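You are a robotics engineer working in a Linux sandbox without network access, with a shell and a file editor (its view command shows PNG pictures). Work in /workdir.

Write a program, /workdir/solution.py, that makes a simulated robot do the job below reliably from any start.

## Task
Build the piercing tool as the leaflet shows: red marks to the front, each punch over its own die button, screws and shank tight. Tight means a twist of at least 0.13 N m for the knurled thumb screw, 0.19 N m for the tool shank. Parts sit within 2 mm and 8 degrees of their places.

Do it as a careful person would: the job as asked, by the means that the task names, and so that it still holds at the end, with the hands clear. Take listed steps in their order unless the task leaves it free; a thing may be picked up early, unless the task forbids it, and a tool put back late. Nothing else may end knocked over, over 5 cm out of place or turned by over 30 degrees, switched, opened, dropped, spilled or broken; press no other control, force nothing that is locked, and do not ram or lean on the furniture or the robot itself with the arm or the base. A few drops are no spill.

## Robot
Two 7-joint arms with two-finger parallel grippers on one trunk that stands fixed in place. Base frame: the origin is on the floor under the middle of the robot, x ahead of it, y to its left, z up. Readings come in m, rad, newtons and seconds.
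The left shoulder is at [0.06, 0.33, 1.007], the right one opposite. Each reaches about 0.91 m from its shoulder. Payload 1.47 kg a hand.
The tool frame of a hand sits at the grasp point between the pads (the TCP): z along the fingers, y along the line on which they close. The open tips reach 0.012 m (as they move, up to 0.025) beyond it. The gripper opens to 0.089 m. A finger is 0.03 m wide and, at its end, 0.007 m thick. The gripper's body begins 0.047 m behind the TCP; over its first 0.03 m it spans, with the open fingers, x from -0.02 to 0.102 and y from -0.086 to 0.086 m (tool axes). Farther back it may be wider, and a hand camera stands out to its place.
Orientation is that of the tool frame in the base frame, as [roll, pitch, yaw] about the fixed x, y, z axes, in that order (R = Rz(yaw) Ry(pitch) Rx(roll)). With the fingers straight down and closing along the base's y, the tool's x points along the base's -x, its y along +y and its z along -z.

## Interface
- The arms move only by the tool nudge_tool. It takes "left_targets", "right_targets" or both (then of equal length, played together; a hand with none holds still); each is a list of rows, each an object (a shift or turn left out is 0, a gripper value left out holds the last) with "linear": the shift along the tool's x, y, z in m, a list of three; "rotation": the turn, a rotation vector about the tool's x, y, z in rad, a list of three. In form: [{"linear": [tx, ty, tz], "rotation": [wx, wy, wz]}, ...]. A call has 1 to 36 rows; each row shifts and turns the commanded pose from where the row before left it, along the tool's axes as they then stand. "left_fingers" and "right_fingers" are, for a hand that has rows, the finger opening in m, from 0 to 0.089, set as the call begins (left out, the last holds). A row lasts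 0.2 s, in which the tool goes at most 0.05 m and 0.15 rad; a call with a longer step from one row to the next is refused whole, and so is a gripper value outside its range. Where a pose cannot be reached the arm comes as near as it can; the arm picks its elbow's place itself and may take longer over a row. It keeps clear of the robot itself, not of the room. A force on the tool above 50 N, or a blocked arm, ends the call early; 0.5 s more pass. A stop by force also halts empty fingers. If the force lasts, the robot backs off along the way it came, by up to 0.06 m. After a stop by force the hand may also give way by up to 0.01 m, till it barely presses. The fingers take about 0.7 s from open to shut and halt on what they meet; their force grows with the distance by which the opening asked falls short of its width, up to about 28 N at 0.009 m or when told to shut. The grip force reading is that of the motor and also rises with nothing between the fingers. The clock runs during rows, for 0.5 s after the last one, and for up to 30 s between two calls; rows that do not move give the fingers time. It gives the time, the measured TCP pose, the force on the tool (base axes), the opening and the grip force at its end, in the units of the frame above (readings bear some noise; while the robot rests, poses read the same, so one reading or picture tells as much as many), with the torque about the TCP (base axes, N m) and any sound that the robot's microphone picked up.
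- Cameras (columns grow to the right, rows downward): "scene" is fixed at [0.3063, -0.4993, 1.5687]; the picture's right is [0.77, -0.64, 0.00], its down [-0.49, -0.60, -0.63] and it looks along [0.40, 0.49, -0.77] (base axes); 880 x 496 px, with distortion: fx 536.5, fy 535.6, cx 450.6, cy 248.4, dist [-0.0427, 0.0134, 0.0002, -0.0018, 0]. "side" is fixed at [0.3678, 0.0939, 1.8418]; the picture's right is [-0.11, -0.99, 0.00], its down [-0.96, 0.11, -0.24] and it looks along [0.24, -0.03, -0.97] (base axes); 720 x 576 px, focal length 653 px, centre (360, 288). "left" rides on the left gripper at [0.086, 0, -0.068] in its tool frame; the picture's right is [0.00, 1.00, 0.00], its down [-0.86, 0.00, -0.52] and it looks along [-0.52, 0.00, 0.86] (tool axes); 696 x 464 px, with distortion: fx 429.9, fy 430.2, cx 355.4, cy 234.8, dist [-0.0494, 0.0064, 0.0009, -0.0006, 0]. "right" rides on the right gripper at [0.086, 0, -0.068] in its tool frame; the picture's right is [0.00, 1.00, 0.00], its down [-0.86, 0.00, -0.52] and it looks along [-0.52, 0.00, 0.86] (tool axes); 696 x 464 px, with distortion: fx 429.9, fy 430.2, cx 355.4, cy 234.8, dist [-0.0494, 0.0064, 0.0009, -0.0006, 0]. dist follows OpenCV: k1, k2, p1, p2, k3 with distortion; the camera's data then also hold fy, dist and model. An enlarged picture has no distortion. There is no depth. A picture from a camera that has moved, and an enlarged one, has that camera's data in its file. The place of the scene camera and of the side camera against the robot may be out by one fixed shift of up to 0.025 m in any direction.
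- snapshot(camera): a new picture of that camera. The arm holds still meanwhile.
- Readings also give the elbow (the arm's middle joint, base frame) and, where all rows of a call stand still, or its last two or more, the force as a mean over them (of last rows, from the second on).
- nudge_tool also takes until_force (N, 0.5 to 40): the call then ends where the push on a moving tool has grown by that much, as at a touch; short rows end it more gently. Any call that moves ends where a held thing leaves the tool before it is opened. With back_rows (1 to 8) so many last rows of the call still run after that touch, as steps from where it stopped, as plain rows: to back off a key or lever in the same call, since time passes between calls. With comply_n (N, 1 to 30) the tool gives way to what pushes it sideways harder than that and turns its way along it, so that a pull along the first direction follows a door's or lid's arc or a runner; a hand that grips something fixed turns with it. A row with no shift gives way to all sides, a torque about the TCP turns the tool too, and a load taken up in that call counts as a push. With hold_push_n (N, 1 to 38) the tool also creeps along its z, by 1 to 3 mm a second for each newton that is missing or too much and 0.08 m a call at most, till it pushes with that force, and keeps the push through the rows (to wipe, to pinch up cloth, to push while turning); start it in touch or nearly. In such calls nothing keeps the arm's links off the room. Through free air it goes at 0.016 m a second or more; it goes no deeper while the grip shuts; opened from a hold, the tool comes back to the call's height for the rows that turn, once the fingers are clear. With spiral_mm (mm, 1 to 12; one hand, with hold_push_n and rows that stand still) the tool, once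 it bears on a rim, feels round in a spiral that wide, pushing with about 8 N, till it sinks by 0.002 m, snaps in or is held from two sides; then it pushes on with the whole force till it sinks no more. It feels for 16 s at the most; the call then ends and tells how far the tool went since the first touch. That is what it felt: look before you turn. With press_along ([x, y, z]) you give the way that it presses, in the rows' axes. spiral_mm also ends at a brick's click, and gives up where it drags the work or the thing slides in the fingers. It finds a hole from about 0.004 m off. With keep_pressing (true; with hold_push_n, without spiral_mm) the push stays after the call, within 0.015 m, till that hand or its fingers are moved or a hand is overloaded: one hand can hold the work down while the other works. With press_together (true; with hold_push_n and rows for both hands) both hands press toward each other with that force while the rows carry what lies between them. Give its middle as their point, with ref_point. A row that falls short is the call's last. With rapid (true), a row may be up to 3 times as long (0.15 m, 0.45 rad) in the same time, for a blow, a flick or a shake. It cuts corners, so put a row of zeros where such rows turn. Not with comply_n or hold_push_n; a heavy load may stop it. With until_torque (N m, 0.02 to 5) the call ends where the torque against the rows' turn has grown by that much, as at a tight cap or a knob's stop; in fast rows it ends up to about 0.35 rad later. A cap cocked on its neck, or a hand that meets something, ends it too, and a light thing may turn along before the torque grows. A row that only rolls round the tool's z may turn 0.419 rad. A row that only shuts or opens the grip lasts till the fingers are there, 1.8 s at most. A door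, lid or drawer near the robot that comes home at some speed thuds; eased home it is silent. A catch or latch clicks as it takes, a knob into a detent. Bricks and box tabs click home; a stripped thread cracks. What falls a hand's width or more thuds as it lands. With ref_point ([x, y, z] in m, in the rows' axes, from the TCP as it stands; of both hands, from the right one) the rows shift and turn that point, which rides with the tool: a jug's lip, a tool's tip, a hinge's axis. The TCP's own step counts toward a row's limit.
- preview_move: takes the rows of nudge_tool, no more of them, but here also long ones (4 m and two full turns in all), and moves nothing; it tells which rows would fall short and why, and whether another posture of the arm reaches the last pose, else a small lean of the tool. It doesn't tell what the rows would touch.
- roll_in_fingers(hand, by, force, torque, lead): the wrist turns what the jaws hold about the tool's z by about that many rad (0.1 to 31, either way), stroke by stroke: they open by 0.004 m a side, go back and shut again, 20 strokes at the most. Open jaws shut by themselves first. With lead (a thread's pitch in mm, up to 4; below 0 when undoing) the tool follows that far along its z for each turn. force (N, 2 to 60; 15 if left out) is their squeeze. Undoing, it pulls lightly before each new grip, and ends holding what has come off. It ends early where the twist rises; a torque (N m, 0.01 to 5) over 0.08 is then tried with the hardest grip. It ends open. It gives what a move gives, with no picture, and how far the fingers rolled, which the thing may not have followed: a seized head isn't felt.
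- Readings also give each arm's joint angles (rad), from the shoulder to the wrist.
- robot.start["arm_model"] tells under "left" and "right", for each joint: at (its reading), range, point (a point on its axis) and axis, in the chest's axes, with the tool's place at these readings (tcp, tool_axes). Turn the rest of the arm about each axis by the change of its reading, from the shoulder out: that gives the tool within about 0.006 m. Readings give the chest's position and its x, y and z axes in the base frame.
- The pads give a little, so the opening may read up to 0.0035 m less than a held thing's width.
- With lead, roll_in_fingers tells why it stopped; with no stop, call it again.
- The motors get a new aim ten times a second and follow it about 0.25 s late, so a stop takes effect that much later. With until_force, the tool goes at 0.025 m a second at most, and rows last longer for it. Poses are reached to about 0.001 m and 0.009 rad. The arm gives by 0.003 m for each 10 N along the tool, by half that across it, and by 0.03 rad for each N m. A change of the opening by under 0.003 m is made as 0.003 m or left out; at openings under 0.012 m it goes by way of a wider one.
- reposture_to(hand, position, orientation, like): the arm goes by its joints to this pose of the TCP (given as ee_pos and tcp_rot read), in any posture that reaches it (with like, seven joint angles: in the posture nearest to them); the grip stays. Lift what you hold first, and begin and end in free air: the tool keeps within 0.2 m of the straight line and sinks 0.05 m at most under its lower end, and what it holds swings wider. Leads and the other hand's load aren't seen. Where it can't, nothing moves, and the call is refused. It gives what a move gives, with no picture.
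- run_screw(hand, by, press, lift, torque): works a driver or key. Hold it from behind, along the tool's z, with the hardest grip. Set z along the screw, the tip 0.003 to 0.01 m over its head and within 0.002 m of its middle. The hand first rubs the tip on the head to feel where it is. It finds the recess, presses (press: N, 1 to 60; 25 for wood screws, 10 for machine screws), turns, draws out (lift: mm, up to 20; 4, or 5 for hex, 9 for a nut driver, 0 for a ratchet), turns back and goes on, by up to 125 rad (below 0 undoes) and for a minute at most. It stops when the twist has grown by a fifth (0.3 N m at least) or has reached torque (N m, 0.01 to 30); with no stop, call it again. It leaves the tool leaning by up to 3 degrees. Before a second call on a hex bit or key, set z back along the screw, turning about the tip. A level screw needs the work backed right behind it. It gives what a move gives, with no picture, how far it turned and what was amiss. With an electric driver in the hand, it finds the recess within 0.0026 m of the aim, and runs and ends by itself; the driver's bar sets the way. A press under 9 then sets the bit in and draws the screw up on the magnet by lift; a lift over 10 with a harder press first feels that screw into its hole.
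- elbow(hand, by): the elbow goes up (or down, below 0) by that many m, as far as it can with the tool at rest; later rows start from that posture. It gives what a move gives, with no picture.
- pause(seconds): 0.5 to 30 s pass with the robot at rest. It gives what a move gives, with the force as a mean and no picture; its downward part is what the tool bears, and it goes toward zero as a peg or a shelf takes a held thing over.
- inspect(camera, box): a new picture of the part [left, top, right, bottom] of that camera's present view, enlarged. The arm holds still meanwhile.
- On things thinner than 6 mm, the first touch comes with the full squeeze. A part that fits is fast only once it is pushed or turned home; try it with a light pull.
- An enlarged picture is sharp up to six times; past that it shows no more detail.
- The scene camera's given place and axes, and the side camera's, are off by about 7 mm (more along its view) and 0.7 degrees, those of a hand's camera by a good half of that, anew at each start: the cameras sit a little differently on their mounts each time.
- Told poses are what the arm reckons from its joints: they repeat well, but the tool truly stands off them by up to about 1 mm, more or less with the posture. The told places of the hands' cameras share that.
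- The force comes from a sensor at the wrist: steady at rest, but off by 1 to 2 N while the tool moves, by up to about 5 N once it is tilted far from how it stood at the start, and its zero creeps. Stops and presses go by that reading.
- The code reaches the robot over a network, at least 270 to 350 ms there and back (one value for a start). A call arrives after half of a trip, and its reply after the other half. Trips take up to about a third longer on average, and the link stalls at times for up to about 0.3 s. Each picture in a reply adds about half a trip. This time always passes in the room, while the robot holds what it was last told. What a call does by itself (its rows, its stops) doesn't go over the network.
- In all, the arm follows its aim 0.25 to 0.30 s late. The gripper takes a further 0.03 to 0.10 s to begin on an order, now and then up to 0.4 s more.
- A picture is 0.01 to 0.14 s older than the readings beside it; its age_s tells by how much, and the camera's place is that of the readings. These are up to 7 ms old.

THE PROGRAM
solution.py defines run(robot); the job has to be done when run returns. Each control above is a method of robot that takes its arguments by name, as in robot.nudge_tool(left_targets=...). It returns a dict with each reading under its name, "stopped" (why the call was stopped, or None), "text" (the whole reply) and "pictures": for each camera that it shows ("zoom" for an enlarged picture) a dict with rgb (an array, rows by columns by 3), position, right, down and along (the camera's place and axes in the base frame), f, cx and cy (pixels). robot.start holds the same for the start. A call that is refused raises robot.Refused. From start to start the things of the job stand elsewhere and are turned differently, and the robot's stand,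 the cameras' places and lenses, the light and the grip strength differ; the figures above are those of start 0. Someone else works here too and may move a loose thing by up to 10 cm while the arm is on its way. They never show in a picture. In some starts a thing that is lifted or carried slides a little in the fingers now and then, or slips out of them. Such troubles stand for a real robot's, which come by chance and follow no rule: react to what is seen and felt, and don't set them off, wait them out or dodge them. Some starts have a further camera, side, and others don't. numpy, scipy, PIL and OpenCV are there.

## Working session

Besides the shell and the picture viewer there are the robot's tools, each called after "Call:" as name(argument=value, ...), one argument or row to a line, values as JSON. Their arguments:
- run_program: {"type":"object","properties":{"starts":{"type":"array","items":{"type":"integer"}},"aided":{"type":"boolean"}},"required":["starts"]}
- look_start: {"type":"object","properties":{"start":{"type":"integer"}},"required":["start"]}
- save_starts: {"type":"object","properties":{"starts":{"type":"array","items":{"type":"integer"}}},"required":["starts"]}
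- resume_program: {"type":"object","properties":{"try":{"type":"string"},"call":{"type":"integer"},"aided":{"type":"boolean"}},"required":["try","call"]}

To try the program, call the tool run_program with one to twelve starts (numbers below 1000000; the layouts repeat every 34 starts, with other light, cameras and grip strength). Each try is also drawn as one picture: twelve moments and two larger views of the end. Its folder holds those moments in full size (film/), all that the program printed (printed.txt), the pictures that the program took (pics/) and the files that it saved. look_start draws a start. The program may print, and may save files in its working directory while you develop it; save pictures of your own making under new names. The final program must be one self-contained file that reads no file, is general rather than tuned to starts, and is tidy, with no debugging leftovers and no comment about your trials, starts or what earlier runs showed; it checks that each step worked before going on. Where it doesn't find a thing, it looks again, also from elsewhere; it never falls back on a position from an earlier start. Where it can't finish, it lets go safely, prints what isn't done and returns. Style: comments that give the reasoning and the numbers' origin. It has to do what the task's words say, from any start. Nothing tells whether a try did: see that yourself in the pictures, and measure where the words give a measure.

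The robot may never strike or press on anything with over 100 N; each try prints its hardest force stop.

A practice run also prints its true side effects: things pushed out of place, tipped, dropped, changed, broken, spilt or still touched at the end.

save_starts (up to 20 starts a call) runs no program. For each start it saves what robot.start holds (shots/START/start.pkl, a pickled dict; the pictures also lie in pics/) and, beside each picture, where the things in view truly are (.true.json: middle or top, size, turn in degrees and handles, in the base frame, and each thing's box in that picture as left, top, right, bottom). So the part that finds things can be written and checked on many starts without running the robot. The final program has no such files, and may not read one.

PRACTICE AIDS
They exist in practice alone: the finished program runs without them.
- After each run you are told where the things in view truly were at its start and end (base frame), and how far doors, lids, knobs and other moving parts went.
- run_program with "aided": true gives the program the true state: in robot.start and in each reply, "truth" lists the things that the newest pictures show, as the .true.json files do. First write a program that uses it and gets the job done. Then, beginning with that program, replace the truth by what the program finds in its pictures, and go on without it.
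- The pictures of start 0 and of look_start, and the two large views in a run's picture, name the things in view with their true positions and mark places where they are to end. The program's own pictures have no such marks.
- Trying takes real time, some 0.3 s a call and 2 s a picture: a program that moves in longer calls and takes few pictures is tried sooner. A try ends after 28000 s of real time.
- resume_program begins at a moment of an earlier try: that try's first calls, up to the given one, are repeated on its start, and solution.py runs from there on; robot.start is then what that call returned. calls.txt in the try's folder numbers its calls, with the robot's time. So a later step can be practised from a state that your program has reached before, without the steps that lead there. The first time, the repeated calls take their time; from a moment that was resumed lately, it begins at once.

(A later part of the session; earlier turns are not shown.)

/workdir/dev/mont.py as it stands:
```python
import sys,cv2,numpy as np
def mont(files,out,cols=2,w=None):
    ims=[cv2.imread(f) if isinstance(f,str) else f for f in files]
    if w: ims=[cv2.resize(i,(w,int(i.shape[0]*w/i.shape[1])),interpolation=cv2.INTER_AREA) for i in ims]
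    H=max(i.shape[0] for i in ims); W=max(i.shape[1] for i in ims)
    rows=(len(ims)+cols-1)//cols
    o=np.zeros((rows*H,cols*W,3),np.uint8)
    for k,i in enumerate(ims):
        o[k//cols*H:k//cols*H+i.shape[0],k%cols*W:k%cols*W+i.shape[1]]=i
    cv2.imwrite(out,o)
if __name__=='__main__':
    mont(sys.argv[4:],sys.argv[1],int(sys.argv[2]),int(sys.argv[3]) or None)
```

```bash
cd /workdir; cat src/h_job.py
```

```text
# ---------------------------------------------------------------- the job
# Spots on the table (m, ahead and left of the base) from whose pictures each arm maps its side.
MAP_SPOTS = {'left': [(-0.07, 0.35), (0.11, 0.35), (0.13, 0.07), (-0.08, 0.07)],
             'right': [(-0.07, -0.27), (0.11, -0.23), (0, -0.05)]}


def centred(in_hand, shape):
    """A part's pose in the hand once the pads have closed: between them, and upright to their line."""
    up, middle = in_hand[:3, 2], carry(in_hand, shape.middle)
    in_hand = turned_about(in_hand, middle, np.cross(up, unit(up * [1, 0, 1])))
    return shifted(in_hand, -EY * in_hand[1, 3])


class Job:
    def __init__(self, robot):
        self.robot, self.scene = robot, Scene()
        self.arms = self.right, self.left = Arm(robot, 'right'), Arm(robot, 'left')
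        # arm: the one at work. held: the part that it holds, and in_hand: that part's pose in its tool frame.
        self.arm, self.held, self.in_hand = self.right, None, None
        # How much has gone wrong with the present part.
        self.troubles = 0

    # ---- getting about

    def hand_and_load(self, *gaps, slide=0.0):
        points = [hand_points(*gaps)]
        if self.held:
            points += [carry(self.in_hand, self.held.shape.skin - EZ * share * slide) for share in (0, 1)]
        return np.vstack(points)

    def travel(self, arm, goal, fingers=None):
        """Take a hand, and what it holds, over everything to a safe height above goal."""
        other = self.right if arm is self.left else self.left
        parking = goal is arm.park
        if not other.parked and not parking:
            self.travel(other, other.park)
        # There is room under a load for it to slide down in the fingers.
        points = self.hand_and_load(arm.gap, fingers or arm.gap, slide=SLIDE)
        skyline, self.arm = self.scene.skyline(self.held), arm
        rise = max(0, skyline.rise(goal, points, 12) + 12 * MM)
        goal = shifted(goal, EZ * rise)
        arm.tidy()
        path = arm.route(goal, skyline, points, rise)
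        if path is None:
            # Sort the arm's posture out where there is room to swing, and set out from there.
            note('no route', arm.joints, fs(goal))
            roomy = pose([0.55, 0.22 * arm.side, 1.02], arm.aim[:3, :3])
            if not arm.parked:
                arm.follow(arm.route(roomy, skyline, points) or arm.path_over(roomy, skyline, points))
            arm.straighten()
            path = arm.route(goal, skyline, points, rise)
            if path is None:
                raise Trouble(f'the {arm.name} hand has no way to get there')
        arm.parked = False
        # A small error in the aim's turn grows with the way, so a second move may be needed.
        if not arm.follow(path, fingers=fingers) and apart(arm.tool, goal)[0] > (20 if parking else 2) * MM:
            arm.move(goal)
        if arm.stopped or apart(arm.tool, goal)[0] > (20 if parking else 4) * MM:
            raise Trouble(f'the {arm.name} hand did not get where it should ({arm.stopped})')
        arm.parked = parking

    def withdraw(self, arm, clear_of):
        """Draw an empty hand up along its pads, that far, and on till it is above everything."""
        up = EZ - arm.tool[2, 1] * arm.tool[:3, 1]
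        clear = shifted(arm.aim, up * clear_of)
        high = shifted(clear, EZ * max(0, self.scene.skyline().rise(clear, hand_points(OPEN), 12) + 5 * MM))
        arm.follow(arm.path(arm.aim, clear, 0.5) + arm.path(clear, high) + [high])

    def view_from(self, arm, target, distance, swing=0, lean=31):
        """Point an empty hand's camera at target, or as near to it as the fence and the reach allow."""
        target = np.minimum(target, [np.inf, arm.fence - BULGE - 5 * MM, np.inf])
        for lean in range(lean, 80, 3):
            goal = arm.viewpoint(target, distance, swing * DEG, lean * DEG)
            if arm.spare_reach(goal) > 20 * MM:
                break
        self.travel(arm, goal, OPEN)

    # ---- taking stock

    def overlook(self, arm, spot):
        target = np.r_[spot, self.scene.table]
        self.view_from(arm, target, 0.38, -arm.bearing(target) / DEG, 38 if spot[0] > 0.75 else 31)
        view = arm.look()
        shift_to_pads(view)
        return view

    def survey(self):
        """Map the table with both hand cameras, and find out on the way just how these are mounted."""
        scene, views, bases = self.scene, [], []
        for arm in self.arms:
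            arm.straighten()
        # The base comes first, for it tells where the table lies.
        if not any(scene.find_base([self.overlook(self.right, (0.7, y))]) for y in (0.03, 0.17, -0.11, 0.1, -0.25)):
            raise Trouble('the base was not found')
        for arm in self.arms:
            arm.fence = scene.base.frame[1, 3] + FENCE
            wide, close = [self.overlook(arm, scene.base.frame[:2, 3] + spot) for spot in MAP_SPOTS[arm.name]], []
            for x, y, swing, lean in ((60, 0, 35, 31), (0, 25, 0, 55), (-60, 0, -30, 31), (0, -35, 0, 12)):
                target = carry(scene.base.frame, np.array([x * arm.side, y, 0]) * MM)
                self.view_from(arm, target, 0.27, swing * arm.side, lean)
                close.append(arm.look())
            arm.trim(wide + close)
            scene.base.frame = calibrate(close + wide[-1:], scene.base.frame)
            views += wide
            bases.append(scene.base.frame)
        scene.base.frame = changed(bases[0], difference(*bases) / 2)
        for arm, base in zip(self.arms, bases):
            arm.offsets['base'] = inverse(scene.base.frame) @ base
        scene.table = scene.base.frame[2, 3] - BASE_HEIGHT * MM
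        scene.find_plates(views, [part for part in scene.parts if part.is_plate])
        scene.find_tray(views)
        scene.find_fixtures(views)

    def nearer_arm(self, spot):
        return min(self.arms, key=lambda arm: np.linalg.norm(spot[:2] - arm.shoulder[:2]) - 0.04 * (arm is self.arm))

    def find(self, part):
        """Look for a part: first where it was last known to be, then farther and farther from there."""
        scene, best = self.scene, Match(0.4, None)
        last = (scene.base if part.frame is None else part).middle[:2]
        spots = scene.base.frame[:2, 3] + (MAP_SPOTS['left'] + MAP_SPOTS['right'] + [(-0.12, 0.42), (-0.12, -0.42)])
        for count, spot in enumerate([last] + sorted(spots, key=lambda spot: np.linalg.norm(spot - last))):
            for suspect in self.scan(part, spot):
                with suppress(Trouble):
                    best = max(best, self.make_sure(part, suspect), key=lambda match: match.score)
                if best.score > 0.65:
                    break
            # The longer the search, the less is asked of a find.
            if best.frame is not None and best.score > 0.55 - 0.03 * count:
                break
        if best.frame is None:
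            part.frame = None
            raise Trouble('it was not found')
        frame = best.frame if part.is_plate else scene.settled(part, best.frame)
        note('found', round(best.score, 2), fs(frame))
        part.on_tray = part.on_tray and part.frame is not None and apart(frame, part.frame)[0] < 4 * MM
        part.fallen |= tilt_of(frame) > 30 * DEG
        part.frame = frame

    def scan(self, part, spot):
        """Look down on a spot, and enlarge what may be the part. Returns the two likeliest poses at the most."""
        scene, arm, closer = self.scene, self.nearer_arm(spot), []
        self.view_from(arm, np.r_[spot, scene.table], 0.33)
        view = arm.look()
        note('wide', spot, view=view)
        if part.on_tray:
            scene.find_tray([view])
        for suspect in islice(scene.suspects(view, part), 6):
            zoom = arm.look(carry(suspect, part.shape.hull), 25 * MM)
            closer.append(scene.identify([zoom], part, suspect))
            note('suspect', round(closer[-1][0], 2), fs(closer[-1][1]), view=zoom, shape=part.shape, frame=closer[-1][1], hidden=scene.screens(part))
            if closer[-1].score > 0.78:
                break
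        return [frame for score, frame in sorted(closer, key=lambda match: -match.score)[:2] if score > 0.42]

    def make_sure(self, part, suspect):
        """Look at a suspect closely from three places, to tell which way up and round it lies."""
        middle, views = carry(suspect, part.shape.middle), []
        arm = self.nearer_arm(middle)
        for aside, lean in ((-0.06, 31), (0.06, 31), (0, 55)):
            self.view_from(arm, middle + aside * EY, 0.25 if part.is_plate else 0.2, 0, lean)
            views.append(arm.look(carry(suspect, part.shape.hull), 18 * MM))
        match = self.scene.identify(views, part, suspect)
        for view in views: note('sure', round(match.score, 2), fs(match.frame), view=view, shape=part.shape, frame=match.frame, hidden=self.scene.screens(part))
        return match

    # ---- taking a part

    def rise_over(self, part, tool, gap):
        """How far a hand must rise from that pose to be well clear of the part."""
        top = carry(part.frame, part.shape.hull)[:, 2].max()
        return max(top - carry(tool, hand_points(gap))[:, 2].min(), 0) + 12 * MM

    def sight(self, part, arm, slack):
        """Measure a part that should be where it was last seen, to within slack."""
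        hidden = self.scene.screens(part)
        view = arm.look(carry(part.frame, part.shape.hull), 12 * MM)
        doubt = (3 * MM,) * 3 + (2 * DEG,) * 3 if part.is_plate else (
            3 * MM, 3 * MM, 0.7 * MM, 0.3 * DEG, 0.3 * DEG, 2 * DEG)
        doubt = spread_about(part.frame, part.shape.middle, doubt)
        frame = fit([view], part.shape, part.frame, SEARCH[2:] + (0.2,), doubt, hidden).frame
        score = likeness([view], part.shape, frame, hidden, 0.1)
        note('seen', ds(part.frame, frame), round(score, 2), view=view, shape=part.shape, frame=frame, hidden=hidden)
        # A part in plain view scores 0.7 to 0.9. After a search it is known to be there, however it is lit.
        if score < (0.25 if self.troubles else 0.45) or apart(part.frame, frame)[0] > slack:
            raise Trouble('it is not where it was')
        part.frame = frame

    def reach_for(self, part, arm, tool, gap):
        """Bring the open hand to that pose in the part's frame, with two looks on the way down."""
        self.travel(arm, part.frame @ tool, OPEN)
        self.sight(part, arm, 8 * MM)
        # The pads keep their distance from a tilted part if they come down in their own plane.
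        goal = part.frame @ tool
        up = EZ - goal[2, 1] * goal[:3, 1]
        rise = up / up[2] * self.rise_over(part, goal, gap)
        arm.set_fingers(gap)
        arm.move(shifted(goal, rise), 0.6)
        self.sight(part, arm, 5 * MM)
        goal = part.frame @ tool
        near = shifted(goal, 0.8 * rise)
        if arm.follow([near] + arm.path(near, goal) + [goal], until_force=8) and apart(arm.tool, goal)[0] > 3 * MM:
            raise Trouble('something is in the way of the fingers')
        note('down', ds(goal, arm.tool), arm.force, arm.stopped and arm.stopped[:20])

    def take(self, part, plan):
        arm = plan.arm
        self.reach_for(part, arm, plan.tool, plan.width + 2 * ROOM)
        in_hand = centred(inverse(arm.tool) @ part.frame, part.shape)
        arm.set_fingers(0)
        note('shut', arm.force, arm.gap)
        if abs(arm.gap - plan.width) > 2.5 * MM:
            part.ghosts += [part.middle] * (arm.gap < 3 * MM)
            raise Trouble('the fingers did not close on it as they should')
        arm.load, self.held, self.in_hand, part.on_tray = arm.gap, part, in_hand, False
        if arm.lift(25 * MM, until_force=25):
            raise Trouble('it is caught on something')

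    def let_go(self, arm, frame):
        """Open the fingers a little, leaving the part at frame, and draw the hand up."""
        part, width = self.held, arm.load
        arm.load, self.held, part.frame = None, None, frame
        # Openings under 12 mm would go by way of a wider one.
        arm.set_fingers(max(width + 2 * RELEASE, 13 * MM))
        self.withdraw(arm, self.rise_over(part, arm.tool, width))

    def measure_held(self, arm, view):
        """Find the held part in a picture. It may have slid down between the pads, or swung about them."""
        part, hidden = self.held, self.scene.screens(self.held)
        was = view.tool @ self.in_hand
        pinch = carry(view.tool, EZ * (tip_reach(arm.gap) - 4 * MM))
        doubt = spread_in(self.in_hand, (1 * MM, 0.5 * MM, 1 * MM, 0.3 * DEG, 2 * DEG, 0.5 * DEG))

        def merit(found):
            """A change has to show plainly, all the more if it is not straight down."""
            shift = carry(found.frame, part.shape.middle) - carry(was, part.shape.middle)
            changed_ = np.linalg.norm(shift) > 1.7 * MM or apart(was, found.frame)[1] > 3 * DEG
            return found.support - 0.07 * changed_ - min(40 * np.hypot(*shift[:2]), 0.1)
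        starts = [(slide, 0, SEARCH[4:]) for slide in np.arange(0, SLIDE + 3 * MM, 3 * MM)]
        starts += product((0, 6 * MM, 12 * MM), np.array([0, -7, 7, -15, 15]) * DEG, [SEARCH[1:]])
        found = max((fit([view], part.shape, shifted(turned_about(was, pinch, swing * view.tool[:3, 1]), -EZ * slide),
                         blurs + (0.2,), doubt, hidden) for slide, swing, blurs in starts), key=merit)
        note('held', ds(was, found.frame), round(found.support, 2), view=view, shape=part.shape, frame=found.frame, hidden=hidden)
        if found.support < 0.3:
            raise Trouble('it cannot be made out between the fingers')
        part.frame, self.in_hand = found.frame, inverse(view.tool) @ found.frame

    # ---- moving it to a better place

    def set_down(self, part, plan):
        arm, place = plan.arm, plan.place.frame
        self.travel(arm, place @ inverse(self.in_hand))
        with suppress(Trouble):
            self.measure_held(arm, arm.look(carry(arm.tool @ self.in_hand, part.shape.hull), 25 * MM))
        goal = place @ inverse(self.in_hand)
        arm.move(shifted(goal, EZ * 30 * MM), 0.6)
        end = plan.drop if plan.drop > 0.5 * MM else -5 * MM
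        heights = [*np.arange(26, 8, -4) * MM, *np.arange(8 * MM, end, -MM), end, end]
        arm.follow([shifted(goal, EZ * height) for height in heights], until_force=10)
        rest = arm.tool @ self.in_hand
        note('set down', ds(place, rest), arm.force, arm.stopped and arm.stopped[:20])
        self.let_go(arm, shifted(rest, EZ * (place[2, 3] - rest[2, 3])))
        if rest[2, 3] > place[2, 3] + plan.drop + 4 * MM:
            raise Trouble('it came to rest on something')
        if part.fallen:
            self.find(part)

    def push(self, part, plan):
        arm = plan.arm
        self.reach_for(part, arm, plan.tool, 0)
        path = [shifted(arm.aim, shift) for shift in plan.way[1:]]
        arm.follow(path + path[-1:], until_force=25)
        note('pushed', arm.force, arm.stopped)
        part.frame = plan.end
        # Back off before rising, so that the tips do not lift its edge.
        arm.move(shifted(arm.aim, 3 * MM * unit(plan.way[-2] - plan.way[-1])), until_force=10)
        self.withdraw(arm, 30 * MM)
        self.find(part)

    # ---- putting it in

    def line_up(self, part, plan):
        """Measure the held part and its guide in one picture; returns where its place then is."""
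        arm, (goal, guide, entry, _) = plan.arm, plan.place
        mouth = carry(shifted(goal, EZ * entry), part.shape.hull * [1, 1, 0])
        view = arm.look(np.vstack([carry(arm.tool @ self.in_hand, part.shape.hull), mouth]),
                        (50 if part.is_plate else 22) * MM)
        self.measure_held(arm, view)
        if np.any(apart(self.in_hand, inverse(plan.tool)) > (4 * MM, 5 * DEG)):
            raise Trouble('it has moved in the fingers')
        # What this picture does not tell is left as the arm has seen it before.
        doubt = (1 * MM, 1 * MM, 0.5 * MM, 1e-4, 1e-4, 0.3 * DEG)
        found = fit([view], guide.shape, guide.frame @ arm.offsets.setdefault(guide.name, pose()),
                    SEARCH[3:] + (0.2,), doubt, self.scene.solids(guide))
        if found.support > 0.4:
            arm.offsets[guide.name] = inverse(guide.frame) @ found.frame
        note('guide', ds(guide.frame, found.frame), round(found.support, 2), view=view, shape=guide.shape, frame=found.frame, hidden=self.scene.solids(guide))
        return guide.frame @ arm.offsets[guide.name] @ inverse(guide.frame) @ goal

    def insert(self, part, plan):
        arm, entry, relief = plan.arm, plan.place.entry, self.scene.relief(part)

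        def height():
            return (arm.tool @ self.in_hand)[2, 3] - goal[2, 3]

        def hover(offset=pose()):
            tool = shifted(goal @ offset, EZ * (entry + 3 * MM)) @ inverse(self.in_hand)
            arm.settle(tool, carry(self.in_hand, part.leading), 0.3 * MM,
                       lambda aside: relief.rise(aside, self.hand_and_load(arm.gap), 2) < 0)
        self.travel(arm, shifted(plan.place.frame, EZ * entry) @ inverse(self.in_hand))
        goal = self.line_up(part, plan)
        arm.move(shifted(goal, EZ * (entry + 10 * MM)) @ inverse(self.in_hand), 0.6)
        # The chamfers catch within about 1 mm. If two measured tries fail, try in a ring round
        # the spot; a profile that has fallen is tried a little turned, too.
        offsets = [at_mm(yaw=yaw * DEG) for yaw in (6, -6, 12, -12, 18, -18) if part.fallen and part.turns < ROUND]
        offsets += [pose(turn(bearing * DEG * EZ) @ EX * 1.4 * MM) for bearing in range(0, 360, 60)]
        for offset in [None, None] + offsets:
            if offset is None:
                hover()
                goal = self.line_up(part, plan)
                miss = carry(arm.tool @ self.in_hand, part.leading) - carry(goal, part.leading)
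                note('miss', ds(goal, arm.tool @ self.in_hand))
                if np.hypot(*miss[:, :2].T).max() > 0.45 * MM:
                    hover()
            else:
                hover(offset)
            # Slowly where it may meet something: at the mouth and at the bottom.
            end, heights = plan.drop if plan.drop > 0.5 * MM else -2 * MM, [height()]
            while heights[-1] > end:
                slow = heights[-1] > entry - 3 * MM or heights[-1] < end + 6 * MM
                heights.append(max(end, heights[-1] - (1.3 if slow else 4) * MM))
            arm.follow([shifted(arm.aim, EZ * (h - heights[0])) for h in heights[1:] + [end]], until_force=12)
            note('went to', ds(goal, arm.tool @ self.in_hand), arm.force, arm.stopped and arm.stopped[:20])
            if height() < max(plan.drop + 2 * MM, entry - 8 * MM):
                break
            arm.lift(entry + 3 * MM - height())
        else:
            raise Trouble('it does not go in')
        self.let_go(arm, goal)

    def locate(self, part, arm, heights=(0,)):
        """Where a picture shows a part that should be at its frame, or at one of these heights above it."""
        hidden = self.scene.screens(part)
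        view = arm.look(carry(part.frame, part.shape.hull), 15 * MM + max(heights) / 3)
        doubt = (0.7 * MM, 0.7 * MM, 2 * MM, 0.3 * DEG, 0.3 * DEG, DEG)
        fits = [fit([view], part.shape, shifted(part.frame, EZ * height), SEARCH[3:] + (0.2,), doubt, hidden)
                for height in heights]
        # A picture from above tells heights poorly, so another than the expected one has to show plainly.
        frame = turned_to_lines(view, part.shape, max(fits, key=lambda found: found.support + 0.1 * (found is fits[0])).frame)
        score = likeness([view], part.shape, frame, hidden, 0.1)
        note('placed', ds(part.frame, frame), round(score, 2), [round(f.support, 2) for f in fits[:5]], view=view, shape=part.shape, frame=frame, hidden=hidden)
        if score < 0.4 or np.hypot(*(frame - part.frame)[:2, 3]) > 2.5 * MM:
            raise Trouble('it is not seen in its seat')
        return frame

    def check_seated(self, part, arm):
        if self.locate(part, arm, np.arange(0, part.entry, 4 * MM))[2, 3] > part.frame[2, 3] + 2.5 * MM:
            raise Trouble('it has not gone right down')

    def square_up(self, part):
        """Feel that a button is right down, and turn it back under the fingertips if it spun as it dropped.

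        Its flat leaves it about 10 degrees of play each way, which is more than the job allows.
        """
        arm, tool = Planner(self.arms, self.scene, part).touch()
        down = False
        for _ in range(7):
            self.travel(arm, part.frame @ tool, 25 * MM)
            seen = self.locate(part, arm)
            error = wrap(yaw_of(seen) - yaw_of(part.frame))
            if down and abs(error) < 3.5 * DEG:
                return
            middle = pose([*seen[:2, 3], part.frame[2, 3]], part.frame[:3, :3])
            arm.move(middle @ at_mm(z=14) @ tool, fingers=0)
            # The last 4 mm press with about 4 N. The button follows two thirds of the turn.
            arm.follow([middle @ at_mm(z=z) @ tool for z in (10, 6, 3, 0, -2, -4, -4)]
                       + [middle @ at_mm(z=-4, yaw=-share * error) @ tool for share in (0.4, 0.8, 1.2, 1.5, 1.5)])
            down = abs((arm.tool @ inverse(tool) - middle)[2, 3]) < 2 * MM
            note('pressed', error / DEG, ds(middle, arm.tool @ inverse(tool)), arm.force)
            arm.lift(20 * MM)
        raise Trouble('it does not sit square in its seat')

    def tighten(self, part):
        """Run a threaded part down in strokes, till the wrist feels more than the twist asked for."""
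        seat = shifted(self.scene.seat_of(part).frame, -EZ * part.thread)
        stroke = Planner(self.arms, self.scene, part).stroke(seat)
        arm, gap, firm = stroke.arm, stroke.width + 2 * ROOM, 0
        note('strokes', stroke.cost, arm.name, stroke.angle / DEG, np.arcsin(stroke.tool[2, 0]) / DEG, stroke.tool[:3, 3] * 1e3)
        part.frame = pose(part.frame[:3, 3], seat[:3, :3])
        self.reach_for(part, arm, stroke.tool, gap)

        def swing(start, end, pace=1.0):
            """Poses between two angles, clockwise from the start of a stroke."""
            angles = start + (end - start) * np.r_[eased(abs(end - start) / 0.145 / pace), 1]
            return [pose(part.frame[:3, 3], turn(-angle * EZ) @ seat[:3, :3]) @ stroke.tool for angle in angles]
        # The threads are about five turns long.
        for count in range(int(8 * 2 * np.pi / stroke.angle)):
            arm.set_fingers(0)
            if abs(arm.gap - stroke.width) > 2.5 * MM:
                raise Trouble('the fingers did not close on it as they should')
            if firm == 2:
                # A stop by torque swings the hand back, so the last stroke has none, and lets go while it turns.
                arm.follow(swing(0, 0.85 * LAST_STROKE, 0.6))
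                note('last stroke', arm.force, arm.torque)
                arm.follow(swing(0.85 * LAST_STROKE, LAST_STROKE, 0.3), fingers=gap)
                return self.withdraw(arm, self.rise_over(part, arm.tool, gap))
            stop = arm.follow(swing(0, stroke.angle), until_torque=1.08 * part.twist)
            angle = np.pi / 2 - wrap(yaw_of(arm.tool @ inverse(seat @ stroke.tool)) + np.pi / 2)
            # The pull that ends on letting go shows where the axis truly is: the arm gives 0.15 mm for each newton.
            pull = arm.force
            arm.set_fingers(gap)
            note('stroke %d turned %.0f' % (count, angle / DEG), pull - arm.force, part.frame[:3, 3] * 1e3, stop and stop[:50])
            part.frame = shifted(part.frame, (pull - arm.force) * [0.07 * MM, 0.07 * MM, 0])
            arm.follow(swing(angle, 0))
            if stop or count % 3 == 2:
                with suppress(Trouble):
                    part.frame[2, 3] = max(self.locate(part, arm)[2, 3], seat[2, 3])
                arm.follow(swing(0, 0))
            # It is tight if it is right down and two strokes in a row have met the twist.
            firm = firm + 1 if 'torque' in (stop or '') and part.frame[2, 3] < seat[2, 3] + 2.5 * MM else 0
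        raise Trouble('it does not get tight')

    # ---- the whole

    def plan(self, part, regrip=False):
        held = self.held and Grip(inverse(self.in_hand), self.arm.load, np.zeros(ROUND))
        return Planner(self.arms, self.scene, part, held).next_move(regrip)

    def advance(self, part):
        """Make the next move with a part."""
        if not part.seated:
            # A grip that has failed twice is changed.
            plan = self.plan(part, regrip=self.troubles % 3 == 2)
            note(part.name, desc(plan, part))
            if isinstance(plan, Push):
                return self.push(part, plan)
            if not self.held:
                self.take(part, plan)
            if plan.place.guide is None:
                return self.set_down(part, plan)
            self.insert(part, plan)
            if plan.place.guide.name != part.guide:
                return
            if not part.shape.lines:
                self.check_seated(part, plan.arm)
            part.seated = True
        if part.shape.lines:
            self.square_up(part)
        if part.twist:
            self.tighten(part)
        part.done = True

    def take_stock(self, part):
        """After trouble: see whether the part is still in the hand, and else where it is."""
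        arm = self.arm
        if self.held:
            part.frame, arm.load = arm.tool @ self.in_hand, None
            arm.set_fingers(0)
            if arm.gap > 5 * MM:
                arm.load = arm.gap
                return
            self.held = None
        if not arm.parked:
            arm.set_fingers(max(arm.gap + 2 * RELEASE, 13 * MM))
            self.withdraw(arm, 30 * MM)
        self.find(part)
        part.seated = self.scene.is_seated(part)
        if part.seated:
            seat = self.scene.seat_of(part).frame
            part.frame = shifted(seat, EZ * np.clip(part.frame[2, 3] - seat[2, 3], -part.thread, 0))

    def fit_part(self, part):
        self.troubles, unsure = 0, part.frame is None
        for _ in range(16):
            try:
                if unsure:
                    self.take_stock(part)
                unsure = False
                self.advance(part)
            except (Trouble, self.robot.Refused) as trouble:
                print(f'{part.name}: {trouble}')
                note('TROUBLE', part.name, trouble)
                self.troubles, unsure = self.troubles + 1, True
            if part.done or self.troubles > 7:
                break
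        return part.done

    def stand_clear(self):
        """Put down what is still held and take the hands away."""
        if self.held:
            with suppress(Trouble, self.robot.Refused):
                plan = self.plan(self.held, regrip=True)
                (self.insert if plan.place.guide else self.set_down)(self.held, plan)
        with suppress(Trouble, self.robot.Refused):
            self.travel(self.arm, self.arm.park)


def run(robot):
    job = Job(robot)
    try:
        job.survey()
        # Each step rests on those before it, so the first that fails ends the work.
        all(job.fit_part(part) for part in job.scene.parts)
    except (Trouble, robot.Refused) as trouble:
        print(f'Stopped: {trouble}')
    job.stand_clear()
    undone = [part.name for part in job.scene.parts if not part.done]
    print('Not done: ' + ', '.join(undone) if undone else 'The piercing tool is built.')
```

```bash
cd /workdir; cat dev/h.py dev/common.py dev/e15.py dev/e5.py dev/state.sh dev/st.py | cut -c1-220; cat dev/dry.py | cut -c1-200; ls runs/042_start3 | head -100 | tr '\n' ' '
```

```text
# ---- development harness
import pickle,time,base64,zlib,traceback
np.set_printoptions(precision=2,suppress=True,linewidth=200)
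def fs(f): return 'None' if f is None else '%s yaw %.2f tilt %.2f'%(np.round(f[:3,3]*1e3,1),yaw_of(f)/DEG,tilt_of(f)/DEG)
def ds(a,b):
    d=difference(a,b); return '%s %s'%(np.round(d[:3]*1e3,2),np.round(d[3:]/DEG,2))
def desc(c,part):
    if c is None: return 'none'
    g=c.tool; take=part.frame@g; push=isinstance(c,Push); goal=c.end if push else c.place.frame; put=shifted(take,c.way[-1]) if push else goal@g; w=0 if push else c.width
    return '%s %.1f %s az%.0f l%.0f at %s w%.0f d%.1f spare %.0f %.0f tw %.0f %.0f to %s y%.0f'%('PUSH' if push else '',c.cost,c.arm.name[0],np.arctan2(g[0,1],-g[1,1])/DEG,np.arcsin(g[2,0])/DEG,np.round((g@[0,0,tip_reach
class Proxy:
    def __init__(s,robot,n=0): s.r=robot; s.n=n; s.start=robot.start; s.Refused=robot.Refused; s.last=robot.start; s.truth={}
    def __getattr__(s,k):
        f=getattr(s.r,k)
        def call(**kw):
            s.n+=1; r=f(**kw); s.last=r
            h=kw.get('hand') or ('left' if 'left_targets' in kw else 'right' if 'right_targets' in kw else None)
            if h:
                t=' | '.join(l for l in r['text'].split('\n') if not l.startswith(('left_','right_','time','chest','truth')) and 'joints allow' not in l)[:260]
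                print(s.n,r['time'],k[:5],h[0],len(kw.get(h+'_targets',[])),{a:b for a,b in kw.items() if not a.endswith('targets') and a not in('position','orientation','like','hand')},np.round(np.array(r[h+'_ee_pos'])*
            for t in r.get('truth') or []: s.truth[t['name']]=t
            return r
        return call
DEV={}; TRACE=open('trace.txt','w')
LOG=open('log.txt','w')
def note(*a,view=None,shape=None,frame=None,hidden=()):
    r=DEV['r']; print(r.n,*a,file=LOG,flush=True)
    if view is not None:
        im=view.rgb[...,::-1].astype(np.uint8).copy()
        if shape is not None:
            pts,ac,f,w,_=measure_edges(view,shape,frame,0.3*MM,list(hidden)+view.fingers)
            for p,ww in zip(view.project(pts),w):
                cv2.circle(im,(int(p[0]*16),int(p[1]*16)),16,(0,int(255*min(1,ww*2)),int(255*max(0,1-ww*2))),-1,cv2.LINE_AA,4)
        cv2.putText(im,'%d %s'%(r.n,a[0]),(4,18),0,0.6,(0,255,255),2)
        cv2.imwrite('n%04d_%s.jpg'%(r.n,a[0].split()[0]),im)
def snapshot_state(job):
    st={'things':{n:{k:v for k,v in vars(t).items() if k not in ('shape','grips','side_grips','thread','name','seat','guide','entry','drop','turns','twist','leading')} for n,t in job.scene.things.items()},
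        'scene':{k:v for k,v in vars(job.scene).items() if k not in('things','parts','base')},
        'arms':[{k:v for k,v in vars(a).items() if k not in('robot','wide_view')} for a in job.arms],
        'pics':[{'f':a.wide_view.focal[0],'fy':a.wide_view.focal[1],'cx':a.wide_view.centre[0]+.5,'cy':a.wide_view.centre[1]+.5,'dist':a.wide_view.lens} for a in job.arms],
        'job':{k:v for k,v in vars(job).items() if k not in('robot','scene','arms','left','right','held','arm') and not callable(v)},'arm':job.arm.name,
        'held':job.held and job.held.name,'n':job.robot.n}
    pickle.dump(st,open('state_%04d.pkl'%job.robot.n,'wb'))
def make_job(robot):
    if 'STATE' not in globals():
        DEV['r']=Proxy(robot); return Job(DEV['r'])
    st=pickle.loads(zlib.decompress(base64.b64decode(STATE))); r=DEV['r']=Proxy(robot,st['n'])
    job=Job.__new__(Job); job.robot=r; job.scene=Scene(); vars(job.scene).update(st['scene']); vars(job).update(st['job'])
    for n,d in st['things'].items(): vars(job.scene.things[n]).update(d)
    job.arms=[]
    for d,p in zip(st['arms'],st['pics']):
        a=Arm.__new__(Arm); a.bias=np.zeros(6); a.load=None; a.offsets={}; vars(a).update(d); a.robot=r; p['rgb']=np.zeros((a.size[1],a.size[0],3)); a.wide_view=View(p,a.tool,a.mount,a.gap); job.arms.append(a)
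    job.arms.sort(key=lambda a:a.side); job.right,job.left=job.arms
    for a in job.arms:
        if 'fence' not in vars(a): a.fence=0.55
    job.arm=job.left if st.get('arm')=='left' else job.right; job.troubles=0; job.held=job.scene.things.get(st['held']); return job
_look=globals().get("_look",Arm.look)
VIEWS=[]
def look(self,*a,**k):
    v=_look(self,*a,**k)
    VIEWS.append(dict(n=self.robot.n,arm=self.name,tool=v.tool,mount=self.mount.copy(),told=self.told_mount,gap=v.gap,in_hand=DEV['job'].in_hand if 'job' in DEV else None,held=DEV['job'].held and DEV['job'].held.name,foc
        things={n:None if t.frame is None else t.frame.copy() for n,t in DEV['job'].scene.things.items()} if 'job' in DEV else None))
    return v
Arm.look=look
def guarded(body):
    def run(robot):
        job=DEV['job']=make_job(robot)
        try: body(job)
        except Exception: note(traceback.format_exc()); print(traceback.format_exc()[-600:])
        pickle.dump(VIEWS,open('views.pkl','wb')); note('END')
    return run
CHAOS={'arm':False,'rng':np.random.default_rng(1)}
_follow=globals().get("_follow",Arm.follow)
def follow(self,poses,fingers=None,**o):
    if CHAOS['arm'] and self.load and len(poses)>8 and not o:
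        CHAOS['arm']=False; k=int(CHAOS['rng'].integers(2,len(poses)-2)); load=self.load
        _follow(self,poses[:k]); self.load=None
        _follow(self,poses[k:k+2],fingers=max(load+8*MM,0.013)); note('DROP at',k,len(poses),fs(self.tool))
        self.load=load; return _follow(self,[self.aim],fingers=0)
    return _follow(self,poses,fingers,**o)
Arm.follow=follow
def truth_note(job,name):
    t=job.robot.truth.get(name.replace('left ','').replace('right ','')) or job.robot.truth.get(name)
    note('truth',name,t and (t['centre'],t['yaw'],t['tilt']))
import sys,glob,pickle,json,os,time
src=''.join(open(f).read() for f in sorted(glob.glob('/workdir/src/[a-z]_*.py')))
exec(compile(src,'solution_src','exec'))
sys.path.insert(0,'/workdir/dev')
from mont import mont
np.set_printoptions(precision=3,suppress=True,linewidth=160)
def campose(p):
    u,_,vt=np.linalg.svd(np.stack([p['right'],p['down'],p['along']],1)); return pose(p['position'],u@vt)
def draw(view,items,scale=1):
    im=view.rgb[...,::-1].astype(np.uint8).copy()
    if scale!=1: im=cv2.resize(im,None,fx=scale,fy=scale,interpolation=cv2.INTER_CUBIC)
    for it in items:
        shape,frame=it[:2]; hid=it[2] if len(it)>2 else ()
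        pts,ac,f,w,_=measure_edges(view,shape,frame,0.4*MM,list(hid)+(view.fingers if shape is not PADS else []))
        if len(pts)==0: continue
        for p,ww in zip(view.project(pts),w):
            q=((p+0.5)*scale-0.5)*16
            cv2.circle(im,(int(q[0]),int(q[1])),14,(0,int(255*min(1,ww*2)),int(255*max(0,1-ww*2))),-1,cv2.LINE_AA,4)
    return im
def loadpics(run):
    out=[]
    for f in sorted(glob.glob(run+'/pics/*.png')):
        p=json.load(open(f[:-4]+'.json')); p['rgb']=cv2.imread(f)[...,::-1].copy(); p['file']=os.path.basename(f); out.append(p)
    return out
def asview(d):
    v=View.__new__(View); v.__dict__.update(d); return v
def rectify(v,frame,xr,yr,ppm=4,grid=10,gamma=1):
    xs=np.arange(xr[0],xr[1],1/ppm); ys=np.arange(yr[1],yr[0],-1/ppm)
    X,Y=np.meshgrid(xs,ys); P=carry(frame,np.stack([X,Y,0*X],-1)*MM)
    im=(255*(sample(v.rgb,v.project(P))/255)**gamma)[...,::-1].astype(np.uint8).copy(); o=im.copy()
    for x in range(int(np.ceil(xr[0]/grid))*grid,int(xr[1]),grid):
        u=int((x-xr[0])*ppm); cv2.line(o,(u,0),(u,9999),(0,255,255) if x else (0,0,255),1)
    for y in range(int(np.ceil(yr[0]/grid))*grid,int(yr[1]),grid):
        u=int((yr[1]-y)*ppm); cv2.line(o,(0,u),(9999,u),(0,255,255) if y else (0,0,255),1)
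    im=cv2.addWeighted(im,0.78,o,0.22,0)
    for x in range(int(np.ceil(xr[0]/grid/2))*grid*2,int(xr[1]),2*grid): cv2.putText(im,str(x),(int((x-xr[0])*ppm),12),0,0.4,(0,0,255),1)
    for y in range(int(np.ceil(yr[0]/grid/2))*grid*2,int(yr[1]),2*grid): cv2.putText(im,str(y),(0,int((yr[1]-y)*ppm)),0,0.4,(0,0,255),1)
    return im
def loadlog(run):
    log,truth=pickle.load(open(run+'/log.pkl','rb')); out=[]; mounts={}
    for name,tag,d in log:
        v=asview(d); v.rgb=v.rgb.astype(np.float32); v.tone=np.log(cv2.GaussianBlur(v.rgb,(0,0),0.8)+25); v.fingers=[q.moved(v.tool) for q in finger_solids(v.gap)]
        v.told=v.mount.copy(); v.mount=mounts.setdefault(name,v.mount.copy()); v.arm=name; v.tag=tag; out.append(v)
    return out,truth
def fs(f): return '%s yaw %.2f tilt %.2f'%(np.round(f[:3,3]*1e3,1),yaw_of(f)/DEG,tilt_of(f)/DEG)
def ds(a,b):
    d=inverse(a)@b; return '%s %s'%(np.round(d[:3,3]*1e3,2),np.round(turn_vector(d[:3,:3])/DEG,2))
def load_job(run,n):
    g=dict(globals()); import io,builtins,base64,zlib
    h=open('/workdir/dev/h.py').read().replace("open('trace.txt','w')","sys.stdout").replace("open('log.txt','w')","sys.stdout")
    exec(compile(h,'h','exec'),globals())
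    globals()['STATE']=base64.b64encode(zlib.compress(open(f'{run}/state_{n:04d}.pkl','rb').read()))
    class R: start={}; Refused=Exception
    return make_job(R())
def loadviews(run):
    """Views of a harness run by call number, with .things (frames known at that time)."""
    vs=pickle.load(open(run+'/views.pkl','rb')); files=sorted(glob.glob(run+'/pics/*.png'),key=lambda f:int(os.path.basename(f).split('_')[0]))
    files=[f for f in files if not os.path.basename(f).startswith('000')][-len(vs):]
    class L(dict):
        def __getitem__(s,n):
            d,f=dict.__getitem__(s,n); p=json.load(open(f[:-4]+'.json')); p['rgb']=cv2.imread(f)[...,::-1].copy()
            v=View(p,d['tool'],d['mount'],d['gap']); v.things=d['things']; v.arm=d['arm']; assert abs(v.focal[0]-d['focal'][0])<1,(f,n); return v
    return L({d['n']:(d,f) for d,f in zip(vs,files)})
def survey_views(run):
    """(first views, {arm: (wide, close)}) of a survey, with trimmed tool poses and the told mounts."""
    V=loadviews(run); ns=sorted(V); vs=[V[n] for n in ns]; raw=[dict.__getitem__(V,n)[0] for n in ns]
    st=pickle.load(open(sorted(glob.glob(run+'/state_*.pkl'))[0],'rb')); arms={a['name']:a for a in st['arms']}
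    first=[v for v in vs if v.things['base'] is None]; out={}; k=len(first)
    for name,nw in (('right',len(MAP_SPOTS['right'])),('left',len(MAP_SPOTS['left']))):
        mine=vs[k:k+nw+4]; mount=mine[0].mount.copy()
        for v,d in zip(mine,raw[k:]):
            v.tool=v.tool@d['told']@inverse(arms[name]['told_mount']); v.mount=mount
        out[name]=(mine[:nw],mine[nw:]); k+=nw+4
    return first,out
def probe(job,part,steps=22):
    sc=job.scene; seat=shifted(sc.seat_of(part).frame,-EZ*part.thread); stroke=Planner(job.arms,sc,part).stroke(seat); arm=stroke.arm; gap=stroke.width+2*ROOM
    part.frame=pose(part.frame[:3,3],seat[:3,:3]); job.reach_for(part,arm,stroke.tool,gap)
    def at(a): return pose(part.frame[:3,3],turn(-a*DEG*EZ)@seat[:3,:3])@stroke.tool
    def tw(): return arm.torque[2]+np.cross(arm.tool[:3,3]-part.frame[:3,3],arm.force)[2]
    t0=tw(); arm.set_fingers(0); out=[(0,round(tw()-t0,2),arm.gap)]
    for k in range(1,steps):
        arm.follow([at(2.5*k)]); out.append((2.5*k,round(tw()-t0,2),arm.gap))
    arm.set_fingers(gap); out.append(('open',round(tw()-t0,2),0))
    note('PROBE',part.name,' '.join('%s:%.2f/%.1f'%(a,b,c*1e3) for a,b,c in out)); job.withdraw(arm,0.03)
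@guarded
def run(job):
    sc=job.scene
    probe(job,sc.things['left thumb screw'])
    CHAOS['rng']=np.random.default_rng(5)
    for part in sc.parts:
        if part.done: continue
        snapshot_state(job); CHAOS['arm']=not part.is_plate
        ok=job.fit_part(part); CHAOS['arm']=False
        if ok and part.twist: probe(job,part)
        if not ok: break
    snapshot_state(job); job.stand_clear(); print('undone',[p.name for p in job.scene.parts if not p.done][:2])
@guarded
def run(job):
    if job.scene.base.frame is None:
        job.survey()
        for th in job.scene.things.values():
            if th.name not in TRAY_PLACES: note(th.name,fs(th.frame))
        for a in job.arms: note(a.name,ds(a.told_mount,a.mount))
    for part in job.scene.parts:
        if part.done: continue
        snapshot_state(job)
        if not job.fit_part(part): break
    snapshot_state(job); job.stand_clear(); print('undone',[p.name for p in job.scene.parts if not p.done][:2])
#!/bin/bash
# usage: state.sh RUN N  -> dev/st.py
cd /workdir; python3 -c "
import sys,zlib,base64
print('STATE=',base64.b64encode(zlib.compress(open('$1/state_%04d.pkl'%$2,'rb').read())))" > dev/st.py
STATE= b'eJzNfHk8ldv3/yNjSkopESEyj5nlLFMSMkYyZDwc4zFWpDolXVNFjiZSokmSNKBbZ9M8KZVSUknGjEUS0fdxTvW59/NJj/u59/f6fc4fzznW2Xs97/dae6+919qPQ+PIPGeBMV8b6LKpXFGUgFD/SPrYZw5vr0gy/imV0y/CK4RMT50dGh0SFqPs4UONICuHRAdHBXhFRHjF0FOnekS
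"""Kinematic dry run of the whole job on the true layouts: no vision, arm by least joint motion."""
exec(open('/workdir/dev/common.py').read())
def truth(s):
    T={}
    for f in glob.glob(f'/workdir/shots/{s}/pics/*.true.json'):
        for t in json.load(open(f))['things']: T.setdefault(t['name'],t)
    return T
def true_scene(sc,s):
    T=truth(s); b=T['round die button']; L=pickle.load(open('/workdir/dev/layouts.pkl','rb'))[s]
    sc.table=0.7392; sc.base.frame=pose([0.7107,np.round((L['base'][1,3]-0.03)*20)/20+0.03,0.7612],turn(-EZ*np.pi/2)); sc.things['leaflet'].frame=L['leaflet']
    tray=pose(b['centre'],turn(EZ*b['yaw']*DEG))@at_mm(75,109,0); tray[2,3]=0.7632; sc.things['tray'].frame=tray
    for p in sc.parts:
        if not p.is_plate: p.frame=sc.tray_place(p).frame
    lev=lambda t,z: pose([*t['centre'][:2],z],turn(EZ*t['yaw']*DEG))
    sc.things['rack'].frame=lev(T['packing plate'],sc.table)@at_mm(y=128); sc.things['stand'].frame=lev(T['backing plate'],sc.table)
    for p in sc.parts:
        if p.is_plate:
            t=T[p.name]; rel=sc.relief(); best=None
            for a in range(0,360,5):
                f=pose(np.array(t['centre'])-EZ*0.0008,turn(t['tilt']*DEG*turn(a*DEG*EZ)@EX)@turn(EZ*t['yaw']*DEG))@pose(-p.shape.middle)
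                r=rel.rise(f,p.shape.skin,0)
                if best is None or r<best[0]: best=r,f
            p.frame=best[1]
class Fake:
    Refused=KeyError
    def __init__(s,start): s.start=start; s.q={}; s.cmd={}; s.gap={'left':OPEN,'right':OPEN}; s.n=0; s.t=0; s.ymax=np.zeros(2); s.calls={}; s.bad=[]; s.width=0
    def bind(s,job):
        s.job=job; s.arm={a.name:a for a in job.arms}
        for a in job.arms: s.q[a.name]=a.joints; s.cmd[a.name]=a.kinematics(a.joints)[0]
    def reply(s,k,dt):
        s.n+=1; s.t+=dt+0.9; s.calls[k]=s.calls.get(k,0)+1; r={'stopped':None}
        for h,a in s.arm.items():
            t=a.kinematics(s.q[h])[0]
            r.update({h+'_ee_pos':t[:3,3],h+'_tcp_rot':Rotation.from_matrix(t[:3,:3]).as_euler('xyz'),h+'_wrist_force':np.zeros(3),h+'_ft_torque':np.zeros(3),h+'_finger_gap':s.gap[h],h+'_joint angles'
        return r
    def ik(s,h,goal,shares,q=None,damp=1e-3):
        a=s.arm[h]; q=s.q[h] if q is None else q
        for share in shares:
            t,J,p=a.kinematics(q); m=np.r_[goal[:3,3]-t[:3,3],turn_vector(goal[:3,:3]@t[:3,:3].T)]
            q=np.clip(q+share*J.T@np.linalg.solve(J@J.T+damp*np.eye(6),m),*a.ranges)
        s.q[h]=q
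        if p[3:5,1].max()>max(s.ymax.max()+0.002,a.fence-0.10) and s.n>4: s.bad.append((s.n,'y',sys._getframe(1).f_code.co_name,[f.name for f in traceback.extract_stack()[-6:-3]]))
        s.ymax=np.maximum(s.ymax,p[3:5,1]); return np.abs(m).max()
    def nudge_tool(s,**k):
        h='left' if 'left_targets' in k else 'right'; rows=k[h+'_targets']
        if h+'_fingers' in k: s.gap[h]=k[h+'_fingers'] or s.width*(s.gap[h]<0.08)
        for r in rows:
            assert np.linalg.norm(r['linear'])<=0.05 and np.linalg.norm(r['rotation'])<=0.15,r
            s.cmd[h]=s.cmd[h]@pose(r['linear'],turn(r['rotation'])); m=s.ik(h,s.cmd[h],(0.2,0.4,0.7,1,1,1),damp=5e-4)
        m=s.ik(h,s.cmd[h],(1,)*8)
        if m>1e-3: s.bad.append((s.n,h,round(m,4)))
        return s.reply('nudge',0.2*len(rows))
    def elbow(s,hand,by):
        a=s.arm[hand]; z=lambda q:a.kinematics(q)[2][3,2]
        for _ in range(200):
            q=s.q[hand]; n=np.linalg.svd(a.kinematics(q)[1])[2][-1]*0.03; best=max((q+n,q-n),key=z)
            if z(best)<z(q)+1e-4: break
            s.ik(hand,s.cmd[hand],(1,1),best)
        return s.reply('elbow',0.5)
    def reposture_to(s,hand,position,orientation,like):
        s.cmd[hand]=pose(position,Rotation.from_euler('xyz',orientation).as_matrix()); s.ik(hand,s.cmd[hand],(0.3,)*6+(1,)*6,np.array(like,float))
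        return s.reply('reposture',4)
def dry(s,verbose=False):
    t0=time.time()
    ref=load_job('runs/028_start1',33)
    r=Fake(pickle.load(open(f'/workdir/shots/{s}/start.pkl','rb'))); job=Job(r); r.bind(job); sc=job.scene; true_scene(sc,s)
    for a in job.arms: a.read(r.reply('x',0)); a.aim=a.tool; a.straighten(); a.fence=sc.base.frame[1,3]+FENCE
    out=[]
    def note(*a,**k):
        if a[0] in('no route','TROUBLE') or verbose and a[0] in sc.things or a[0] in sc.things and (float(a[1].split()[1 if 'PUSH' in a[1] else 0])>6): out.append(' '.join(map(str,a))[:150])
    globals()['note']=note
    job.sight=lambda *a:None; job.line_up=lambda part,plan:plan.place.frame; job.measure_held=lambda *a:None; job.locate=lambda part,*a:part.frame
    Arm.look=lambda *a,**k:None
    take=job.take
    def take2(part,plan): r.width=plan.width; take(part,plan)
    job.take=take2
    def find(part):
        arm=min(job.arms,key=lambda arm:np.linalg.norm(part.middle-arm.shoulder)-0.04*(arm is job.arm))
        job.view_from(arm,np.r_[part.middle[:2],sc.table],0.33)
        for aside,lean in ((-0.07,31),(0.07,31),(0,55)): job.view_from(arm,part.middle+aside*EY,0.25 if part.is_plate else 0.2,0,lean)
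    job.find=find
    def tighten(part):
        seat=shifted(sc.seat_of(part).frame,-EZ*part.thread); st=Planner(job.arms,sc,part).stroke(seat); arm=st.arm; part.frame=seat
        job.reach_for(part,arm,st.tool,st.width+2*ROOM); q0=arm.joints
        for k in range(12):
            for a,b in ((0,st.angle),(st.angle,0)): arm.follow([pose(seat[:3,3],turn(-x*EZ)@seat[:3,:3])@st.tool for x in a+(b-a)*eased(st.angle/0.145)])
        if verbose: out.append('stroke %s %.0f %s %s'%(arm.name,st.angle/DEG,q0,arm.joints))
        job.withdraw(arm,0.03)
    job.tighten=tighten
    def square_up(part):
        arm,tool=Planner(job.arms,sc,part).touch(); was=job.arm.aim; job.travel(arm,part.frame@tool,0.025); arm.move(part.frame@tool); arm.lift(0.02)
        if verbose: out.append('touch %s %s'%(arm.name,np.round(apart(was,arm.aim)[1]/DEG)))
    job.square_up=square_up
    for part in sc.parts:
        if FIND: find(part)
        if not job.fit_part(part): break
        if FIND: find(part)
    job.stand_clear()
    print(s,'done' if all(p.done for p in sc.parts) else 'FAILED','t %.0f'%r.t,r.calls,'ymax',r.ymax-job.left.fence,r.bad[-2:],'cpu %.0f'%(time.time()-t0)); print(*['    '+o for o in out[:40 if verbos
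FIND='find' in sys.argv
if __name__=='__main__':
    for s in sys.argv[1:]:
        if s.isdigit(): dry(int(s),'v' in sys.argv)
calls.txt film film.png log.txt n0470_seen.jpg n0473_seen.jpg n0501_seen.jpg n0504_seen.jpg n0515_wide.jpg n0516_suspect.jpg n0517_suspect.jpg n0518_suspect.jpg n0519_suspect.jpg n0520_suspect.jpg n0521_suspect.jpg n0527_sure.jpg n0531_wide.jpg n0532_suspect.jpg n0533_suspect.jpg n0534_suspect.jpg n0535_suspect.jpg n0536_suspect.jpg n0542_sure.jpg n0546_wide.jpg n0547_suspect.jpg n0548_suspect.jpg n0549_suspect.jpg n0550_suspect.jpg n0551_suspect.jpg n0557_sure.jpg n0563_sure.jpg n0567_wide.jpg n0568_suspect.jpg n0569_suspect.jpg n0570_suspect.jpg n0571_suspect.jpg n0572_suspect.jpg n0578_sure.jpg n0584_sure.jpg n0588_wide.jpg n0589_suspect.jpg n0590_suspect.jpg n0591_suspect.jpg n0592_suspect.jpg n0593_suspect.jpg n0594_suspect.jpg n0600_sure.jpg n0604_wide.jpg n0605_suspect.jpg n0606_suspect.jpg n0612_sure.jpg n0616_wide.jpg n0617_suspect.jpg n0618_suspect.jpg n0619_suspect.jpg n0620_suspect.jpg n0621_suspect.jpg n0622_suspect.jpg n0628_sure.jpg pics printed.txt solution.py state_0498.pkl state_0628.pkl trace.txt views.pkl 
```

```bash
cd /workdir; cut -c1-170 runs/042_start3/log.txt | grep -v suspect | head -40; python3 dev/mont.py v/a.jpg 2 696 runs/042_start3/n0515_wide.jpg runs/042_start3/n0527_sure.jpg
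```

```text
470 seen [-0.59 -0.02  0.1 ] [-0.    0.   -0.17] 0.86
473 seen [-0.17  0.02  0.07] [-0.  -0.  -0.1] 0.85
474 down [-0.17 -0.09 -0.42] [ 0.01  0.1  -0.04] [-0.5 -0.5  0.1] None
497 PROBE left thumb screw 0:0.01/20.0 2.5:0.14/20.0 5.0:0.11/20.0 7.5:0.08/19.6 10.0:0.07/19.6 12.5:0.08/19.6 15.0:0.14/19.2 17.5:0.17/19.6 20.0:0.18/19.6 22.5:0.20/19.6
498 right thumb screw  0.1 r az100 l15 at [ 0  0 41] w20 d0.0 spare 188 75 tw -1 19 to [693  -1 761] y0
501 seen [-0.33  0.48 -0.04] [-0.   -0.01 -0.03] 0.84
504 seen [-0.17  0.16 -0.06] [ 0.   -0.    0.01] 0.83
505 down [ 0.04  0.1  -0.08] [0.05 0.23 0.01] [1.7 0.9 0.3] None
506 shut [1.7 1.  0.4] 0.0196
509 DROP at 11 18 [679.1 -69.2 922.2] yaw 8.75 tilt 165.06
510 TROUBLE right thumb screw it slipped out of the fingers
515 wide [ 0.69 -0.07]
527 sure 0.66 [ 806.8 -115.7  748.6] yaw 47.58 tilt 90.24
527 sure 0.66 [ 806.8 -115.7  748.6] yaw 47.58 tilt 90.24
527 sure 0.66 [ 806.8 -115.7  748.6] yaw 47.58 tilt 90.24
527 found 0.66 [ 806.8 -115.7  748.8] yaw 47.58 tilt 90.24
527 TROUBLE right thumb screw no hand can get at it
531 wide [ 0.78 -0.11]
542 sure 0.63 [ 807.  -115.3  748.9] yaw 22.55 tilt 90.55
542 sure 0.63 [ 807.  -115.3  748.9] yaw 22.55 tilt 90.55
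542 sure 0.63 [ 807.  -115.3  748.9] yaw 22.55 tilt 90.55
542 found 0.63 [ 807.  -115.3  749.1] yaw 22.55 tilt 90.55
542 TROUBLE right thumb screw no hand can get at it
546 wide [ 0.78 -0.11]
557 sure 0.62 [ 806.9 -115.6  749.6] yaw 12.35 tilt 90.65
557 sure 0.62 [ 806.9 -115.6  749.6] yaw 12.35 tilt 90.65
557 sure 0.62 [ 806.9 -115.6  749.6] yaw 12.35 tilt 90.65
563 sure 0.65 [ 806.5 -116.4  748.6] yaw -30.39 tilt 90.38
563 sure 0.65 [ 806.5 -116.4  748.6] yaw -30.39 tilt 90.38
563 sure 0.65 [ 806.5 -116.4  748.6] yaw -30.39 tilt 90.38
563 found 0.65 [ 806.5 -116.4  748.9] yaw -30.39 tilt 90.38
563 TROUBLE right thumb screw no hand can get at it
567 wide [ 0.78 -0.11]
578 sure 0.65 [ 806.6 -115.8  749.1] yaw 115.64 tilt 89.85
578 sure 0.65 [ 806.6 -115.8  749.1] yaw 115.64 tilt 89.85
578 sure 0.65 [ 806.6 -115.8  749.1] yaw 115.64 tilt 89.85
584 sure 0.63 [ 806.6 -114.9  747.9] yaw -39.31 tilt 90.22
584 sure 0.63 [ 806.6 -114.9  747.9] yaw -39.31 tilt 90.22
584 sure 0.63 [ 806.6 -114.9  747.9] yaw -39.31 tilt 90.22
584 found 0.65 [ 806.6 -115.8  748.5] yaw 115.64 tilt 89.85
```

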